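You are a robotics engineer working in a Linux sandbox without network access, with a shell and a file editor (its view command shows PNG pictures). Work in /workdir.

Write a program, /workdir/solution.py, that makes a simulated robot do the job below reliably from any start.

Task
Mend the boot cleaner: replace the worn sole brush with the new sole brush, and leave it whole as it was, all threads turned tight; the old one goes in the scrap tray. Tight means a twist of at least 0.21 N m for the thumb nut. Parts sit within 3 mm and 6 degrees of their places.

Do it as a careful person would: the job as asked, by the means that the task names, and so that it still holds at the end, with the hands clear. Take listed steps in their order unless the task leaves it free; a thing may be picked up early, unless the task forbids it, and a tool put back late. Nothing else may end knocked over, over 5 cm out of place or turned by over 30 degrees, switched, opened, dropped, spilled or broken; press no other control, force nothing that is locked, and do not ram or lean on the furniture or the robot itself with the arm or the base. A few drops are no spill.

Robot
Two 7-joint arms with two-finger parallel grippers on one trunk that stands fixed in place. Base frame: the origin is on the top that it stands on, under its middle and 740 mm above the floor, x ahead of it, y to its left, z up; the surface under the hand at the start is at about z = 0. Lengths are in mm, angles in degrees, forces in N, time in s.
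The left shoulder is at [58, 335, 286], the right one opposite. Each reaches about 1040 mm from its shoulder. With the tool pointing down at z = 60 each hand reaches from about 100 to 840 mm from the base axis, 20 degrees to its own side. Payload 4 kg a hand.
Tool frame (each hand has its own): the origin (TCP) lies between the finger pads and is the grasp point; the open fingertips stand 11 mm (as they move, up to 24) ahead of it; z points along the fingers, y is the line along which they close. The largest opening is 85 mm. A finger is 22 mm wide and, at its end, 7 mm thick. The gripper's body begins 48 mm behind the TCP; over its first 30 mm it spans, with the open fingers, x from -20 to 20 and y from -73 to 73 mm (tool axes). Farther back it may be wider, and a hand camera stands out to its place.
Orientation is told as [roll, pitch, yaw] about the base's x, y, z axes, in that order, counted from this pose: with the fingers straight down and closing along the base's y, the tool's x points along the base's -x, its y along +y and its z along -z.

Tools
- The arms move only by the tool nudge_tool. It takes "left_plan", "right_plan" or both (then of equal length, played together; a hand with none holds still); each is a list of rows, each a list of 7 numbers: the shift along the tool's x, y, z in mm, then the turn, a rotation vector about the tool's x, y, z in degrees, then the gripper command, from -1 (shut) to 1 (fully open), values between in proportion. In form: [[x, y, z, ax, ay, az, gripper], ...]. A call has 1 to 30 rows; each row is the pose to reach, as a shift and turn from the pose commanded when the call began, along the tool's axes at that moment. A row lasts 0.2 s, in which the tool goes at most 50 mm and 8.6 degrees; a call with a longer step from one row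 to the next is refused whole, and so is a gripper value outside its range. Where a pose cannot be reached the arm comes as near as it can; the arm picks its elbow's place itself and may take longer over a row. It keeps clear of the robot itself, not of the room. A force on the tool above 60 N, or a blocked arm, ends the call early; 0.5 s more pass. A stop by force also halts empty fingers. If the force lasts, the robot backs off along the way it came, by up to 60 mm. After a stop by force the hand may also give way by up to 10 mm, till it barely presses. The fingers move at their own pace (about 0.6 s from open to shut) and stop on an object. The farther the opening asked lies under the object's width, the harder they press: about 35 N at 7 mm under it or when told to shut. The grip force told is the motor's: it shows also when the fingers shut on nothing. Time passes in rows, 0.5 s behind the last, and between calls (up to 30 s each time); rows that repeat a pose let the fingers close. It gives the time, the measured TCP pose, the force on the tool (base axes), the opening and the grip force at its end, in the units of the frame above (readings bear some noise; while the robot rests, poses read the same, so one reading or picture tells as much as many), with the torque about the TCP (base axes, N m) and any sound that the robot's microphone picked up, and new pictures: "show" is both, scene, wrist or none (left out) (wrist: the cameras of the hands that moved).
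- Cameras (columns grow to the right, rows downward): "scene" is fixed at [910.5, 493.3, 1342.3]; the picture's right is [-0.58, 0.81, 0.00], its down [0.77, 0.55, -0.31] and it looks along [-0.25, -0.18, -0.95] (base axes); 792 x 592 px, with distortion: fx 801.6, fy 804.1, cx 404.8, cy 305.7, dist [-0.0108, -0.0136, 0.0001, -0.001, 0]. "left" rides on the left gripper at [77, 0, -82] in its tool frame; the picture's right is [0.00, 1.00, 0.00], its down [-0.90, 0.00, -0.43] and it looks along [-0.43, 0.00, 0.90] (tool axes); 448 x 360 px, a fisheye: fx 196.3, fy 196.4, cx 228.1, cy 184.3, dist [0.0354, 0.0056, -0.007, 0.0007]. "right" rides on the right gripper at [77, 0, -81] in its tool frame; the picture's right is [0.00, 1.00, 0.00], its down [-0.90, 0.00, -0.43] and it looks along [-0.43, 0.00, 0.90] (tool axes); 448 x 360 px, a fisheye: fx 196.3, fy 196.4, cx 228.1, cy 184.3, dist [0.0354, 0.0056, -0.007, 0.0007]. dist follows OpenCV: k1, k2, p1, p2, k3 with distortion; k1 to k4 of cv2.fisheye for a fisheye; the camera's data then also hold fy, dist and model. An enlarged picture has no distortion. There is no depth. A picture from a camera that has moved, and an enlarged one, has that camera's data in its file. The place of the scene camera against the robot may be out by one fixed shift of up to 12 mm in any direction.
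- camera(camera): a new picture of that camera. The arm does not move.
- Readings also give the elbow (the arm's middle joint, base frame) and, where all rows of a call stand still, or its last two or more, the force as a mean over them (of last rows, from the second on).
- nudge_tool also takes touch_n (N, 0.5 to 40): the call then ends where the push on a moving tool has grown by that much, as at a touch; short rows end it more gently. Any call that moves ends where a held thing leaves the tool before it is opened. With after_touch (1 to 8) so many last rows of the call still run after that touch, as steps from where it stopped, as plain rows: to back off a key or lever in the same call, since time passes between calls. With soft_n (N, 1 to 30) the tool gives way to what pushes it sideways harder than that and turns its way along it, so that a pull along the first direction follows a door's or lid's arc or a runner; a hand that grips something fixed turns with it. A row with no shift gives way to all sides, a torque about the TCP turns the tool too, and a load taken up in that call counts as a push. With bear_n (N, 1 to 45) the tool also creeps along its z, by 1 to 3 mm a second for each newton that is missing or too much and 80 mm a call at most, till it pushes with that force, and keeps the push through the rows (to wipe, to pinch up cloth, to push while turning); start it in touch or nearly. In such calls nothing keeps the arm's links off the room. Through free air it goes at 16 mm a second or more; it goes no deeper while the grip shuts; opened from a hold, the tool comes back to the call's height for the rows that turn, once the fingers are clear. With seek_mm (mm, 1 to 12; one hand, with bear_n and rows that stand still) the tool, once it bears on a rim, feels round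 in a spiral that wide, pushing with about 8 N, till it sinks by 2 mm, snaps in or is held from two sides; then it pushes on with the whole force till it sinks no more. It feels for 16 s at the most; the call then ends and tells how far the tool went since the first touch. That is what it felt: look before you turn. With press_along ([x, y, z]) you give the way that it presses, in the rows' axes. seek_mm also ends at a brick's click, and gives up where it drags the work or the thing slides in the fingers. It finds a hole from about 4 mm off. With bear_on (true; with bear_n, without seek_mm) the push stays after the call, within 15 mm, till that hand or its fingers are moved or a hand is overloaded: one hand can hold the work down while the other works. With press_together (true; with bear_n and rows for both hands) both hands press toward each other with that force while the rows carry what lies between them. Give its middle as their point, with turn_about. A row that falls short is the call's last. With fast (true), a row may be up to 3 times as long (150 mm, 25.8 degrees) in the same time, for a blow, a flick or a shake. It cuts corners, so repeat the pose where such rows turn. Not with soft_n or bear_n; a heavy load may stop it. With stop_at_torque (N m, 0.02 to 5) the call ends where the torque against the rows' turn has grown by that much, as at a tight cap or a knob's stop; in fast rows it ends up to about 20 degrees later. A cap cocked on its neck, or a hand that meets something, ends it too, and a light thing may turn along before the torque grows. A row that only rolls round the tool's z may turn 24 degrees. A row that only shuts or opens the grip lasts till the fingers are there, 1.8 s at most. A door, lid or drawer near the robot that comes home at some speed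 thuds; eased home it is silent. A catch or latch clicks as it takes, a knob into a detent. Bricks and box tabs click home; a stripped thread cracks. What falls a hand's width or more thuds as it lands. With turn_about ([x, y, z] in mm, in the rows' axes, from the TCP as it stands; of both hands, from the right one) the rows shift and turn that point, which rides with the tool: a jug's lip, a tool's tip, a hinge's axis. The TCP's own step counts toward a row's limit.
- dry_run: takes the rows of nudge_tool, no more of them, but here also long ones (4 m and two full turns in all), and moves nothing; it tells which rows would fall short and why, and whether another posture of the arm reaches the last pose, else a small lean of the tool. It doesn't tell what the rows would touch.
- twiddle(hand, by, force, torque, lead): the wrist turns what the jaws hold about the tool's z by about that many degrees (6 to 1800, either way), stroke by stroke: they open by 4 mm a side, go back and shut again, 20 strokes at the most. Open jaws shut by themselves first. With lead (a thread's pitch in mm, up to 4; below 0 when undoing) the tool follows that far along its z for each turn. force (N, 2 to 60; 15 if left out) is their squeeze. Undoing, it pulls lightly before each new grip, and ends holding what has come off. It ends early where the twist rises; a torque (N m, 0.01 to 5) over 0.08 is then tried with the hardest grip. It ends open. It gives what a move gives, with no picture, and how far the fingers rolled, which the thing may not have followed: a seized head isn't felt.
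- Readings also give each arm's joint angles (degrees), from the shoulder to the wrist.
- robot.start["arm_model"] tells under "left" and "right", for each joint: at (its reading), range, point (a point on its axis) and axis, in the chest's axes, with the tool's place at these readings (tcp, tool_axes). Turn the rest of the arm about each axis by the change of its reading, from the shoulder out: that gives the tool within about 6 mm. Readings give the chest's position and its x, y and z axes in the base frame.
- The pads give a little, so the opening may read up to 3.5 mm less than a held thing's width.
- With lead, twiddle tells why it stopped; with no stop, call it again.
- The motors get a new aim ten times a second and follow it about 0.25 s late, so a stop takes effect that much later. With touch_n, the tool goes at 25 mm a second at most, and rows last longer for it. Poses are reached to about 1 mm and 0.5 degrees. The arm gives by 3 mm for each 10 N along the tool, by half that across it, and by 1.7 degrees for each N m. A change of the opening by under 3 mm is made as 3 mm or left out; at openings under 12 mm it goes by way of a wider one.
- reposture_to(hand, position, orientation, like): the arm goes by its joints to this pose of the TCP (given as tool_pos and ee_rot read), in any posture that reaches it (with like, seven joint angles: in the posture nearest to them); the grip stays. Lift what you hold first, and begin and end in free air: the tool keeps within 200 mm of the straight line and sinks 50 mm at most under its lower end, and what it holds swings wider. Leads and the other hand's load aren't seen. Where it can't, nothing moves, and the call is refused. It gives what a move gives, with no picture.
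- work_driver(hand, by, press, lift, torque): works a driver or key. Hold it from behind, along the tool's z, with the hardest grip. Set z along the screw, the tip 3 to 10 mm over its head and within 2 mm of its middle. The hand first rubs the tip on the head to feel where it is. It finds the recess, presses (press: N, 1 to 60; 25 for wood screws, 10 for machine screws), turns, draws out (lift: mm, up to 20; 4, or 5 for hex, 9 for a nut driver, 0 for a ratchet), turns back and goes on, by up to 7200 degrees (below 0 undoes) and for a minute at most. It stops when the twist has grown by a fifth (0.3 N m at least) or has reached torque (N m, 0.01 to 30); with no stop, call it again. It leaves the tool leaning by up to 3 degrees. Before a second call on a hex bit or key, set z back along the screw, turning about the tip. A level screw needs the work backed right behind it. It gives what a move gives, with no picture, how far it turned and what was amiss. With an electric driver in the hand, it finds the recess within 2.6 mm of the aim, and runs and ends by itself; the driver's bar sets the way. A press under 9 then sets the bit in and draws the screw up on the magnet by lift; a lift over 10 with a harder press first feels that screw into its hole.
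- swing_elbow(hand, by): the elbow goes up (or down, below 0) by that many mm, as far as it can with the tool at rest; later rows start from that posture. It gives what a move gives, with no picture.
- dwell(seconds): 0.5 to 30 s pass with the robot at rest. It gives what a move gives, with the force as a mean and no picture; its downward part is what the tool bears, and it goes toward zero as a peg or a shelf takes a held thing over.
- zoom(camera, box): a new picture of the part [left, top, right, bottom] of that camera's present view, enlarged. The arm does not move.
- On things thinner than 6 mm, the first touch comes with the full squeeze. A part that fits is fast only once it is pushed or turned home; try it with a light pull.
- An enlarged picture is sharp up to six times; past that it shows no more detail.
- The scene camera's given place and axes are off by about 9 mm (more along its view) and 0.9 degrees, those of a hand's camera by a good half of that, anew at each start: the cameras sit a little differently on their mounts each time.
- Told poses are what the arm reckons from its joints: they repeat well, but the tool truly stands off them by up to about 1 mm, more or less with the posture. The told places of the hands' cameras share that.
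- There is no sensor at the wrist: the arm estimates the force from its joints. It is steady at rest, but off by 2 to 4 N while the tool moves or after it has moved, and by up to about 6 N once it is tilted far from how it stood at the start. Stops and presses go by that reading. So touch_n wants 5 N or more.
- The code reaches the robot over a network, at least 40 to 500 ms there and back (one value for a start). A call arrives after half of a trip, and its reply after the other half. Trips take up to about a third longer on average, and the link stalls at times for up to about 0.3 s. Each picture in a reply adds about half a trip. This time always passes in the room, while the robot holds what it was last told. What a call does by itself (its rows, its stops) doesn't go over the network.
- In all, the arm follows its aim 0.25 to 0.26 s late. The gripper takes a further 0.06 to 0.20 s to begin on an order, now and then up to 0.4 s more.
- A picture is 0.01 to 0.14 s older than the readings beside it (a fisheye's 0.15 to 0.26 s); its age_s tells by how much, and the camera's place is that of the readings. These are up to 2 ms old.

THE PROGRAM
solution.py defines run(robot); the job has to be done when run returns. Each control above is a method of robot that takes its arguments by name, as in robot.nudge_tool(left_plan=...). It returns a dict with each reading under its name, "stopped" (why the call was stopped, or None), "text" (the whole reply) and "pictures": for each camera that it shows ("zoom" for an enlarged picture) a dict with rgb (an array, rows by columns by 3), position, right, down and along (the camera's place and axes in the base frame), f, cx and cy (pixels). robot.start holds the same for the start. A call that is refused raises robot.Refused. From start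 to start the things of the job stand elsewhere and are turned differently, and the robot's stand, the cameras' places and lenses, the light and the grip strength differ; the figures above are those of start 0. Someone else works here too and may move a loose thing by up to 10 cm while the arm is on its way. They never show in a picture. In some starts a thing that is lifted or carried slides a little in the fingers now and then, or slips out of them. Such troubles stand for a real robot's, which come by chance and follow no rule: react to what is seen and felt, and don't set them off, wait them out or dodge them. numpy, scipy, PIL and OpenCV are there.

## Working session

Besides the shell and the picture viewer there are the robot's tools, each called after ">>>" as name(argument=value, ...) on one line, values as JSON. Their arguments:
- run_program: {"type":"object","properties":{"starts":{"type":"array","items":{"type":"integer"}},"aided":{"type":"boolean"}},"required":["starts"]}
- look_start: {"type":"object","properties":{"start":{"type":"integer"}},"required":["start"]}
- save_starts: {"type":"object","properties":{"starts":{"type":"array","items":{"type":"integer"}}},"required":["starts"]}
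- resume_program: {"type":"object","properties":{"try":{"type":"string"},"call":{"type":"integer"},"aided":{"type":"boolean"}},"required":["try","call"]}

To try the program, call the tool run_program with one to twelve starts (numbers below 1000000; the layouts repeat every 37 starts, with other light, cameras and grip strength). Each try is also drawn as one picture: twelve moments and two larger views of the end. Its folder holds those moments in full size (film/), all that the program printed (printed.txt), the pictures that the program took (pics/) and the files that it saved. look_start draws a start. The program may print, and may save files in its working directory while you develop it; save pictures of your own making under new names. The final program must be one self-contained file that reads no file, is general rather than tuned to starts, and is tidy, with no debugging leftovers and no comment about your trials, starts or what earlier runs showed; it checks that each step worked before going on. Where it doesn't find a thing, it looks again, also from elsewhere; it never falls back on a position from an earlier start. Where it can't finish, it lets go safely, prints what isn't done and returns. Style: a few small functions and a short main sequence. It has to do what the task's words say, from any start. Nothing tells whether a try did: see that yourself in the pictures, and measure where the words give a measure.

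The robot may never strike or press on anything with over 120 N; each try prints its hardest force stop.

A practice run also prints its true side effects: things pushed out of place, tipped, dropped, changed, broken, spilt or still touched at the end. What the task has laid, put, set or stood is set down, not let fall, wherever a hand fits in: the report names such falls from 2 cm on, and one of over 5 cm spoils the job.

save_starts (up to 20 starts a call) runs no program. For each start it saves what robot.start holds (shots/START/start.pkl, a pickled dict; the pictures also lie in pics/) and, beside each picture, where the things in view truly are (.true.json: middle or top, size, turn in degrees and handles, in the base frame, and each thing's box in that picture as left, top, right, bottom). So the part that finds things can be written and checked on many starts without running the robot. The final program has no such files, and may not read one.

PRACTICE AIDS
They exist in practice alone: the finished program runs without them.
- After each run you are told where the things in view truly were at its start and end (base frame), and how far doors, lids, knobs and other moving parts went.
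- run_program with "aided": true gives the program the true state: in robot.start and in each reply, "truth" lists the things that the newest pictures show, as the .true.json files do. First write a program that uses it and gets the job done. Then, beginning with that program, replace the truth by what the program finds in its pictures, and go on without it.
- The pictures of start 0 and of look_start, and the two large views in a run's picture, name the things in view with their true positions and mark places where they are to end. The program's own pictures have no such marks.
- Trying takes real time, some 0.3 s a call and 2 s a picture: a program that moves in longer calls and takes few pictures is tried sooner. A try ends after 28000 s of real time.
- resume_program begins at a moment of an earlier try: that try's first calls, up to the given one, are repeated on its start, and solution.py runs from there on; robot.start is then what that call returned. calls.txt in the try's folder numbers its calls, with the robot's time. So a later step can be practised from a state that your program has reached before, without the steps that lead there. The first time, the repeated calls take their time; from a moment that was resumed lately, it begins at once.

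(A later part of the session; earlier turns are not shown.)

View /tmp/m.png

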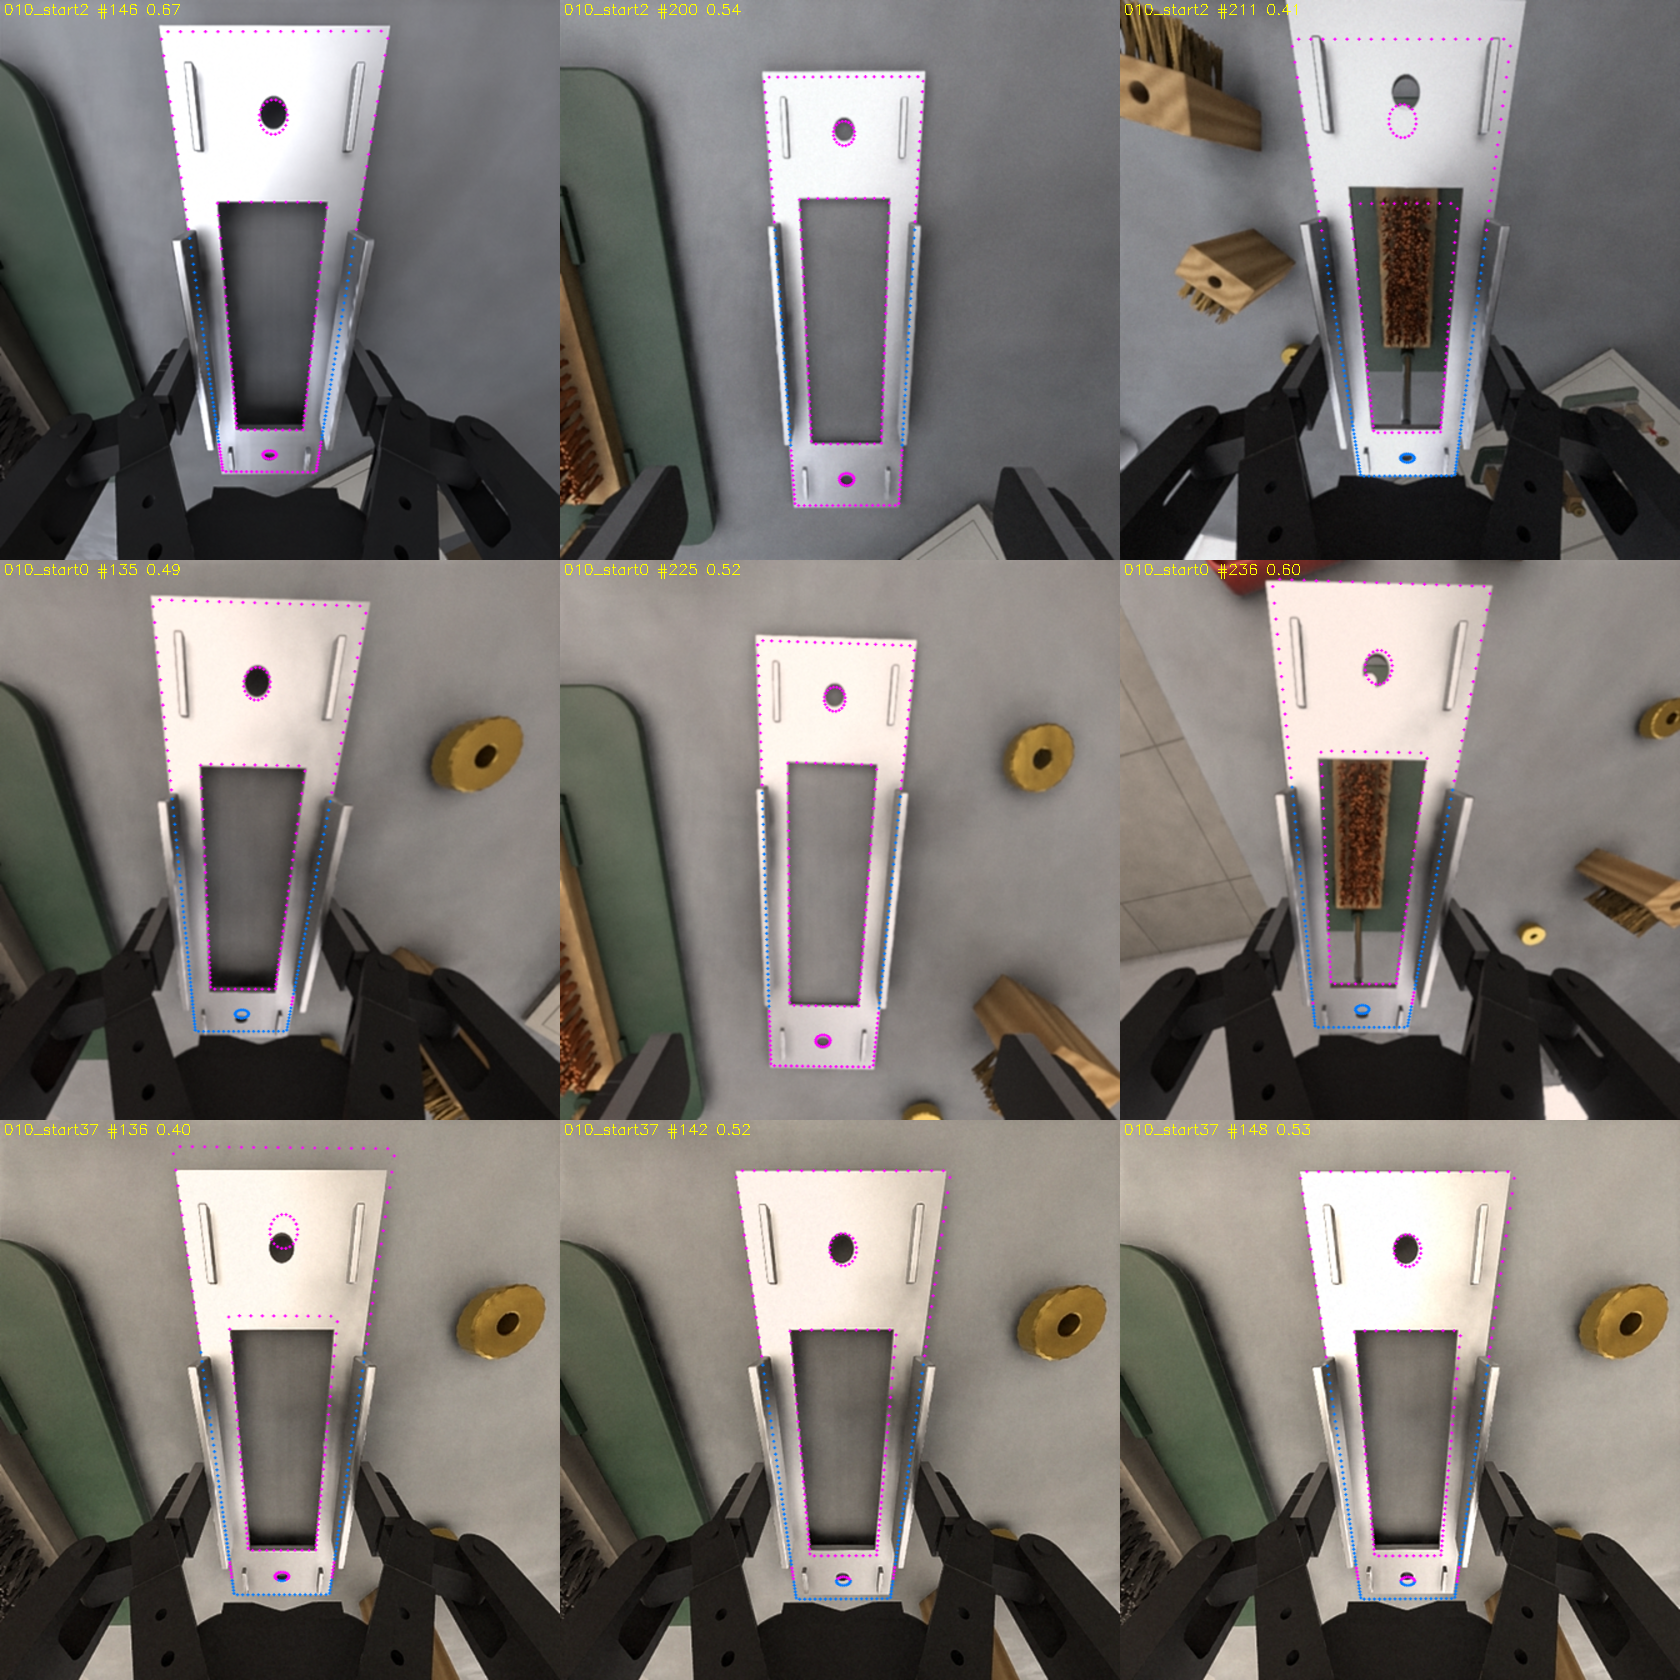

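```bash
cd /workdir; ls; wc -l src/*; cat src/a_geometry.py src/b_shapes.py
```

```text
__pycache__
dev
pics
runs
shots
solution.py
src
start0
   92 src/a_geometry.py
   97 src/b_shapes.py
  169 src/c_vision.py
   76 src/d_table.py
  126 src/e_arm.py
  356 src/f_job.py
  916 total
"""Mends the boot cleaner: takes it apart, swaps the sole brush and builds it up again.

Poses are 4x4 matrices in the base frame, in mm. A hand's pose has its origin at the TCP, z up
the wrist, y along the fingers' travel and the camera on its -x side. A part's pose has its
origin in the middle of its underside.
"""
from itertools import product

import cv2
import numpy as np
from numpy.linalg import inv, norm
from scipy import ndimage
from scipy.optimize import least_squares
from scipy.spatial.transform import Rotation


class Unfinished(Exception):
    """The job cannot go on."""


class Setback(Unfinished):
    """A step failed in a way that another attempt may mend."""


# ---------------------------------------------------------------- poses

def pose(x=0.0, y=0.0, z=0.0, yaw=0.0, pitch=0.0, roll=0.0):
    T = np.eye(4)
    T[:3, :3] = Rotation.from_euler("xyz", [roll, pitch, yaw], degrees=True).as_matrix()
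    T[:3, 3] = x, y, z
    return T


def step(d):
    """The pose of a shift and a rotation vector in degrees."""
    T = pose(*d[:3])
    T[:3, :3] = Rotation.from_rotvec(d[3:], degrees=True).as_matrix()
    return T


def step_between(A, B):
    D = inv(A) @ B
    return np.r_[D[:3, 3], Rotation.from_matrix(D[:3, :3]).as_rotvec(degrees=True)]


def apply(T, points):
    return np.asarray(points, float) @ T[:3, :3].T + T[:3, 3]


def wrap(angle):
    return (angle + 180) % 360 - 180


def bearing(v):
    return np.degrees(np.arctan2(v[1], v[0]))


def yaw_of(T):
    return bearing(T[:2, 0])


def tilt_of(T):
    return np.degrees(np.arccos(np.clip(T[2, 2], -1, 1)))


def raised(T, dz):
    return pose(z=dz) @ T


def at_height(T, z):
    return raised(T, z - T[2, 3])


def levelled(T):
    return pose(*T[:3, 3], yaw_of(T))


def apart(A, B):
    return norm(A[:2, 3] - B[:2, 3])


def grid(xs, ys):
    return np.stack(np.meshgrid(xs, ys, indexing="ij"), -1).reshape(-1, 2)


def span(reach, pitch):
    return np.arange(-int(reach / pitch), int(reach / pitch) + 1) * pitch


def square(reach, pitch):
    return grid(span(reach, pitch), span(reach, pitch))


# ---------------------------------------------------------------- the parts' shapes

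class Outline:
    """The rim of an upright prism with round corners, as points with outward normals.

    cue names the colour in which the inside stands out from what lies round it.
    """

    def __init__(self, length, width, radius, bottom, top, cue, x=0.0, count=80):
        t = (np.arange(count) + 0.5) / count
        a, b, arc = length / 2 - radius, width / 2 - radius, np.pi / 2 * radius
        ends = np.cumsum([0] + [2 * b, arc, 2 * a, arc] * 2)
        knots = np.repeat([[a, -b], [a, b], [-a, b], [-a, -b], [a, -b]], 2, axis=0)[1:]
        angle = np.interp(t * ends[-1], ends, np.repeat(np.arange(5), 2)[:-1] * np.pi / 2)
        self.normals = np.c_[np.cos(angle), np.sin(angle), 0 * t]
        core = [np.interp(t * ends[-1], ends, knots[:, k]) for k in (0, 1)]
        self.points = np.c_[core[0] + x, core[1], 0 * t + top] + radius * self.normals
        self.drop, self.cue = top - bottom, cue

    def silhouette(self, eye):
        """The rim seen from eye (part frame): the bottom one where the side shows."""
        facing = ((eye[..., None, :] - self.points) * self.normals).sum(-1) > 0
        return self.points - facing[..., None] * [0, 0, self.drop]


def block(length, width, bottom, top, x=0.0, y=0.0):
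    return np.array([[x - length / 2, y - width / 2, bottom], [x + length / 2, y + width / 2, top]])


def underside(blocks, pitch=15):
    """Points spread over the blocks' bottom faces."""
    faces = [grid(*(np.linspace(a, b, 2 + int((b - a) / pitch)) for a, b in box.T[:2])) for box in blocks]
    return np.concatenate([np.c_[face, np.full(len(face), box[0, 2])] for face, box in zip(faces, blocks)])


def hand_blocks(opening):
    """The room that a hand takes: fingers, links, body, camera and wrist."""
    tip = np.interp(opening, [30, 50, 72, 85], [24, 21, 16, 11])
    jaws = [part for side in (1, -1) for part in (
        block(22, 10, -tip, 40, y=side * (opening / 2 + 5)),
        block(38, 28, 30 - tip, 80, y=side * (opening / 2 + 14)))]
    return jaws + [block(70, 80, 60, 150), block(130, 110, 150, 300)]


CAMERA = block(40, 50, 68, 110, x=-77)


class Shape:
    """What a thing looks like (outlines), the room it takes (blocks) and how it is gripped."""

    def __init__(self, outlines, blocks, symmetry=180, width=0.0, grip_height=0.0, grip_shifts=(0,)):
        self.outlines, self.blocks, self.width = outlines, blocks, width
        self.turns = [pose(yaw=yaw) for yaw in range(0, 360, symmetry)]
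        self.symmetry, self.round = symmetry, symmetry < 90
        self.grips = [pose(yaw=yaw) @ pose(x, 0, grip_height)
                      for x in grip_shifts for yaw in range(0, 360, min(symmetry, 180))]
        low, high = np.min(blocks, axis=(0, 1)), np.max(blocks, axis=(0, 1))
        self.length, self.height = high[0] - low[0], high[2]
        self.corners = np.c_[np.repeat(grid(*np.c_[low, high][:2]), 2, axis=0), [0, high[2]] * 4]


POST_X, POST_TOP, THREAD_START, PITCH = 100.0, 123.0, 117.0, 1.25
BASE = Shape([Outline(270, 140, 20, 0, 14, "green", count=160)],
             [block(262, 132, 0, 14), block(8, 8, 14, POST_TOP, POST_X), block(8, 8, 14, POST_TOP, -POST_X)])
TRAY = Shape([Outline(220, 110, 10, 0, 30, "red")], [block(214, 104, 0, 30)])
NEW_BRUSH, WORN_BRUSH = (
    Shape([Outline(170, 50, 0.5, 0, 16, cue, count=160)], [block(170, 50, 0, 16), block(140, 46, 16, 41)],
          width=50, grip_height=25, grip_shifts=(15, 35)) for cue in ("warm", "any"))
FRAME = Shape([Outline(244, 72, 0.5, 4, 4, "any", count=160), Outline(144, 45, 0.5, 4, 4, "any"),
               Outline(10, 10, 5, 4, 4, "any", POST_X, 20), Outline(10, 10, 5, 4, 4, "any", -POST_X, 20)],
              [block(244, 72, 0, 4), block(122, 6, 4, 24, y=34), block(122, 6, 4, 24, y=-34)],
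              width=72, grip_height=25, grip_shifts=(0, 25))
SIDE_BRUSH = Shape([Outline(30, 50, 1, 0, 75, "warm"), Outline(9.5, 9.5, 4.75, 75, 75, "dark", count=24)],
                   [block(30, 50, 0, 75), block(26, 46, 22, 72, x=28)], 360, width=50, grip_height=66)
NUT = Shape([Outline(29.5, 29.5, 14.75, 6, 16, "warm", count=60), Outline(9.5, 9.5, 4.75, 16, 16, "dark", count=24)],
            [block(24, 24, 0, 16)], 30, width=30, grip_height=27)


class Thing:
    """A thing on the table or, while it is seated, on the cleaner's base."""

    def __init__(self, name, shape, base=None, seat=None, seated=False):
        self.name, self.shape, self.base, self.seat, self.seated = name, shape, base, seat, seated
        self.loose_pose = self.spot = None

    @property
    def pose(self):
        return self.base.pose @ self.seat if self.seated and self.base.pose is not None else self.loose_pose

    @pose.setter
    def pose(self, T):
        self.loose_pose, self.seated = T, False

    @property
    def solids(self):
        return [] if self.pose is None else [(self.pose, box) for box in self.shape.blocks]
```

```bash
cd /workdir; cat src/c_vision.py src/d_table.py
```

```text
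# ---------------------------------------------------------------- vision

CUES = {"green": [-0.5, 1, -0.5], "warm": [0.5, 0, -0.5], "red": [0.5, -0.5, 0], "dark": [-0.17] * 3}
FULL_CONTRAST = 0.12


class View:
    """A picture and the pose of its camera, corrected by the error of the camera's mount."""

    def __init__(self, picture, mount=np.eye(4)):
        self.lens = picture
        self.told = pose(*picture["position"])
        axes = np.c_[picture["right"], picture["down"], picture["along"]]
        self.told[:3, :3] = Rotation.from_matrix(axes).as_matrix()
        self.pose, self.solids = self.told @ mount, []
        self.colours = np.log(cv2.GaussianBlur(picture["rgb"].astype(np.float32), (0, 0), 0.7) + 25)

    def project(self, points):
        x, y, z = np.moveaxis(apply(inv(self.pose), points), -1, 0)
        model, k = self.lens.get("model"), self.lens.get("dist")
        if model == "fisheye":
            r = np.hypot(x, y) + 1e-9
            t = np.arctan2(r, z)
            scale = np.where(t < 1.1, t * np.polyval([*k[::-1], 1], t * t), 9) / r
        else:
            scale = 1 / np.maximum(z, 1e-3)
            if model == "radial":
                scale = scale * np.polyval([k[1], k[0], 1], np.minimum((x * x + y * y) * scale ** 2, 2))
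        f, fy = self.lens["f"], self.lens.get("fy", self.lens["f"])
        return np.stack([self.lens["cx"] + f * x * scale, self.lens["cy"] + fy * y * scale], -1)

    def sample(self, pixels):
        """Log colours at pixels; NaN outside the picture."""
        flat = np.clip(pixels, -9, 9999).astype(np.float32).reshape(-1, pixels.shape[-2], 2)
        parts = [cv2.remap(self.colours, flat[i:i + 30000], None, cv2.INTER_LINEAR, borderValue=(np.nan,) * 3)
                 for i in range(0, len(flat), 30000)]
        return np.concatenate(parts).reshape(*pixels.shape[:-1], 3)


def contrast(inside, outside, cue):
    change = np.nan_to_num(inside - outside)
    if cue == "any":
        return 0.5 * norm(change, axis=-1)
    return change @ np.float32(CUES[cue])


def hidden(eye, points, solids):
    """Which points lie behind one of the solids, each a (pose, block) pair."""
    behind = np.zeros(len(points), bool)
    for T, box in solids:
        start, ray = apply(inv(T), eye), (points - eye) @ T[:3, :3]
        cuts = (box[:, None] - start) / np.where(np.abs(ray) < 1e-9, 1e-9, ray)
        enter, leave = cuts.min(0).max(1), cuts.max(0).min(1)
        behind |= (enter < leave) & (leave > 0) & ((1 - enter) * norm(ray, axis=1) > 3)
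    return behind


def best_match(view, shape, guess, shifts, turns, slack):
    """Tries the shape at shifts (base frame) and turns of guess; gives the best pose and its score."""
    best, best_score = guess, -1.0
    outlines = [o for o in shape.outlines if np.ptp(o.points[:, 0]) > 3 * slack]
    shifts = np.c_[shifts, np.zeros(len(shifts))]
    for turn in turns:
        T = guess @ pose(yaw=turn)
        eyes = apply(inv(T), view.pose[:3, 3] - shifts)
        scores = []
        for outline in outlines:
            some = slice(None, None, 2 if slack < 2.5 else 4)
            rim = apply(T, outline.silhouette(eyes)[:, some]) + shifts[:, None]
            out = slack * outline.normals[some] @ T[:3, :3].T
            gain = contrast(view.sample(view.project(rim - out)), view.sample(view.project(rim + out)), outline.cue)
            scores.append(np.tanh(gain / FULL_CONTRAST))
        score = np.concatenate(scores, axis=1).mean(1)
        if score.max() > best_score:
            best, best_score = pose(*shifts[score.argmax()]) @ T, score.max()
    return best, best_score


def search(view, shape, guess, shifts):
    """The best match of the shape, turned in any way, at shifts of guess that lie about a slack apart."""
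    slack = slack_for(shape)
    turns = [0] if shape.round else np.arange(0, shape.symmetry, 12)
    T, _ = best_match(view, shape, guess, shifts, turns, 0.7 * slack)
    return best_match(view, shape, T, square(1.5 * slack, slack / 4), [0] if shape.round else span(10, 2.5), slack / 4)


def slack_for(shape):
    return np.clip(shape.length / 8, 5, 14)


def find_edges(view, shape, T, reach, solids):
    """Seeks the picture's edge within reach mm of each visible point of the shape's outlines.

    Gives the points (part frame), their edges' pixels and normals, the mm per pixel there and
    how many points were in sight.
    """
    eye, found, in_sight = view.pose[:3, 3], [], 0
    solids = solids + view.solids + [(T, box) for box in shape.blocks]
    for outline in shape.outlines:
        local = outline.silhouette(apply(inv(T), eye))
        rim, out = apply(T, local), outline.normals @ T[:3, :3].T
        pixel = view.project(rim)
        along = view.project(rim + 0.1 * np.cross(out, T[:3, 2])) - pixel
        along /= norm(along, axis=1, keepdims=True) + 1e-12
        across = along[:, ::-1] * [1, -1]
        across *= np.sign(((view.project(rim + 0.1 * out) - pixel) * across).sum(1))[:, None]
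        grain = ((rim - eye) @ view.pose[:3, 2]) / view.lens["f"]
        half = max(2.5, reach / max(np.median(grain), 0.05))
        offsets = span(half + 1.5, 0.5)
        lines = pixel[:, None] + offsets[:, None] * across[:, None]
        profile = np.mean([view.sample(lines + k * along[:, None]) for k in (-1.5, 0, 1.5)], axis=0)
        gain = contrast(profile[:, :-4], profile[:, 4:], outline.cue)
        offsets = offsets[2:-2]
        peaks = (gain[:, 1:-1] >= gain[:, :-2]) & (gain[:, 1:-1] > gain[:, 2:])
        i = 1 + (peaks * gain[:, 1:-1] * np.exp(-0.5 * (offsets[1:-1] / half) ** 2)).argmax(1)
        a, b, c = (gain[np.arange(len(i)), i + k] for k in (-1, 0, 1))
        offset = offsets[i] + 0.25 * (c - a) / np.maximum(2 * b - a - c, 1e-6)
        seen = np.isfinite(profile).all((1, 2)) & ~hidden(eye, rim, solids)
        good = seen & (b > FULL_CONTRAST / 4) & (b >= a) & (b >= c)
        in_sight += seen.sum()
        found.append(np.c_[local, pixel + offset[:, None] * across, across, grain][good])
    return np.concatenate(found), in_sight


def misfit(view, T, edges):
    """How many pixels each edge lies off the outline."""
    return ((view.project(apply(T, edges[:, :3])) - edges[:, 3:5]) * edges[:, 5:7]).sum(1)


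FLAT = np.array([30, 30, 1e-3, 1e-3, 1e-3, 20])
LEVEL = np.array([30, 30, 10, 1e-3, 1e-3, 20])
FREE = np.array([30, 30, 10, 10, 10, 20])


def refine(views, shape, T, freedom, solids, reaches=(3, 1.5, 0.8)):
    """Fits the outlines to the views' edges; gives the pose and the share of them that match."""
    for reach in reaches:
        edges, in_sight = zip(*(find_edges(view, shape, T, reach, solids) for view in views))
        if sum(map(len, edges)) < 15:
            return T, 0.0

        def errors(d):
            return np.concatenate([misfit(v, T @ step(d * freedom), e) for v, e in zip(views, edges)] + [d])
        fit = least_squares(errors, np.zeros(6), loss="cauchy", f_scale=max(0.7, reach), max_nfev=25)
        T = T @ step(fit.x * freedom)
    grain = np.concatenate(edges)[:, 7]
    close = np.abs(fit.fun[:-6]) < np.maximum(1.0, 0.6 / grain)
    return T, close.sum() / max(sum(in_sight), 40)


def calibrate(views, T, solids):
    """Fits the mount's error and the base's pose to views of the base from several hand poses."""
    mount, spread = inv(views[0].told) @ views[0].pose, np.array([5, 5, 5, 1, 1, 1])

    def place(x):
        for view in views:
            view.pose = view.told @ mount @ step(x[:6] * spread)
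        return T @ step(x[6:] * FLAT)
    own = [refine([v], BASE, best_match(v, BASE, T, square(24, 3), span(4, 2), 3)[0], FREE, solids)[0]
           for v in views]
    edges = [find_edges(view, BASE, fitted, 1, solids)[0] for view, fitted in zip(views, own)]

    def errors(x):
        base = place(x)
        return np.concatenate([misfit(v, base, e) * e[:, 7] for v, e in zip(views, edges)] + [x])
    x = least_squares(errors, np.zeros(12), loss="soft_l1", f_scale=0.5).x
    return mount @ step(x[:6] * spread), place(x), np.median(np.abs(errors(x)))


# ---------------------------------------------------------------- the table

CELL, TALL = 5.0, 290.0
CORNER, CELLS = np.array([-400.0, -850.0]), (320, 340)
FEET = {"left": np.array([60.0, 330.0]), "right": np.array([60.0, -330.0])}
MAST = np.array([-55.0, 0.0])
TRUNK = [(pose(*foot), block(96, 96, 0, 340)) for foot in FEET.values()] + [
    (pose(), block(130, 96, 0, 110, x=-17)), (pose(*MAST), block(44, 44, 0, 900))]


def cell_of(points):
    cells = np.clip(np.round((points[..., :2] - CORNER) / CELL).astype(int), 0, np.subtract(CELLS, 1))
    return cells[..., 0], cells[..., 1]


def relief(solids):
    """The height of the solids over each cell."""
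    heights = np.zeros(CELLS, np.float32)
    for T, box in sorted(solids, key=lambda solid: solid[0][2, 3] + solid[1][1, 2]):
        corners = apply(T, np.c_[grid(*box.T[:2]), np.full(4, box[1, 2])])
        cv2.fillConvexPoly(heights, cv2.convexHull(np.int32(cell_of(corners)[::-1]).T.copy()), corners[:, 2].max())
    return heights


def between_edges(steps, occupied):
    """Which lines of cells may be table and which surely are, given the long straight steps along them."""
    lines, used, edges = np.arange(len(steps)), np.flatnonzero(occupied), np.flatnonzero(steps > 300 / CELL)
    ends = np.array([edges[edges < used[0]].max(initial=0), edges[edges > used[-1]].min(initial=len(steps))])
    sure = np.where(np.abs(ends - used[[0, -1]]) < 200 / CELL, ends, used[[0, -1]])
    return [(lines > first) & (lines < last) for first, last in (ends, sure)]


class Table:
    """Where the top looks bare, where it is firm (well inside its edges) and where something unknown stands."""

    def __init__(self):
        self.bare = self.firm = np.zeros(CELLS, bool)
        self.tall = ~self.bare

    def chart(self, views, solids):
        points = np.c_[CORNER + CELL * grid(*map(np.arange, CELLS)), np.zeros(np.prod(CELLS))]
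        occupied = relief(solids) > 0
        nearby = ndimage.binary_dilation(occupied, iterations=12) & ~ndimage.binary_dilation(occupied, iterations=4)
        bare, foreign, steps = np.zeros(CELLS), np.zeros(CELLS), [0, 0]
        for view in views:
            colours = view.sample(view.project(points).reshape(*CELLS, 2))
            colours[hidden(view.pose[:3, 3], points, solids + view.solids).reshape(CELLS)] = np.nan
            change = cv2.blur(np.nan_to_num(colours - np.nanmedian(colours[nearby], axis=0), nan=9), (3, 3))
            light = change.mean(2)
            seen, tint = light < 0.8, norm(change - light[..., None], axis=2)
            like = (tint < 0.04) & (np.abs(light) < 0.5)
            bare, foreign = bare + like, foreign + (seen & ~like)
            for axis in (0, 1):
                ahead, behind = np.roll(change, 2, axis), np.roll(change, -2, axis)
                jump = norm(ahead - behind, axis=2) + 3 * (ahead - behind).std(axis=2)
                edge = (jump > 0.15) & (jump < 3) & (np.roll(like, 3, axis) | np.roll(like, -3, axis))
                runs = ndimage.binary_opening(edge, np.ones((1, 20) if axis == 0 else (20, 1)))
                steps[axis] = np.maximum(steps[axis], runs.sum(1 - axis))
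        core = ndimage.binary_erosion(occupied, iterations=3)
        maybe, sure = map(np.outer, *(between_edges(steps[axis], core.any(1 - axis)) for axis in (0, 1)))
        self.bare = maybe & ndimage.binary_opening(bare > foreign, iterations=3)
        self.firm = ndimage.binary_erosion(sure, iterations=6)
        self.tall = maybe & ndimage.binary_opening((bare <= foreign) & (foreign > 0), iterations=5)

    def heights(self, solids, margin=10):
        size = 1 + 2 * round(margin / CELL)
        return cv2.dilate(np.maximum(relief(solids), np.float32(TALL) * self.tall), np.ones((size, size), np.uint8))

    def room(self, solids):
        """How far each cell lies from the next one that is not bare."""
        return CELL * ndimage.distance_transform_edt(self.bare & (relief(solids) == 0))


def headroom(heights, points):
    return (points[..., 2] - heights[cell_of(points)]).min(-1)
```

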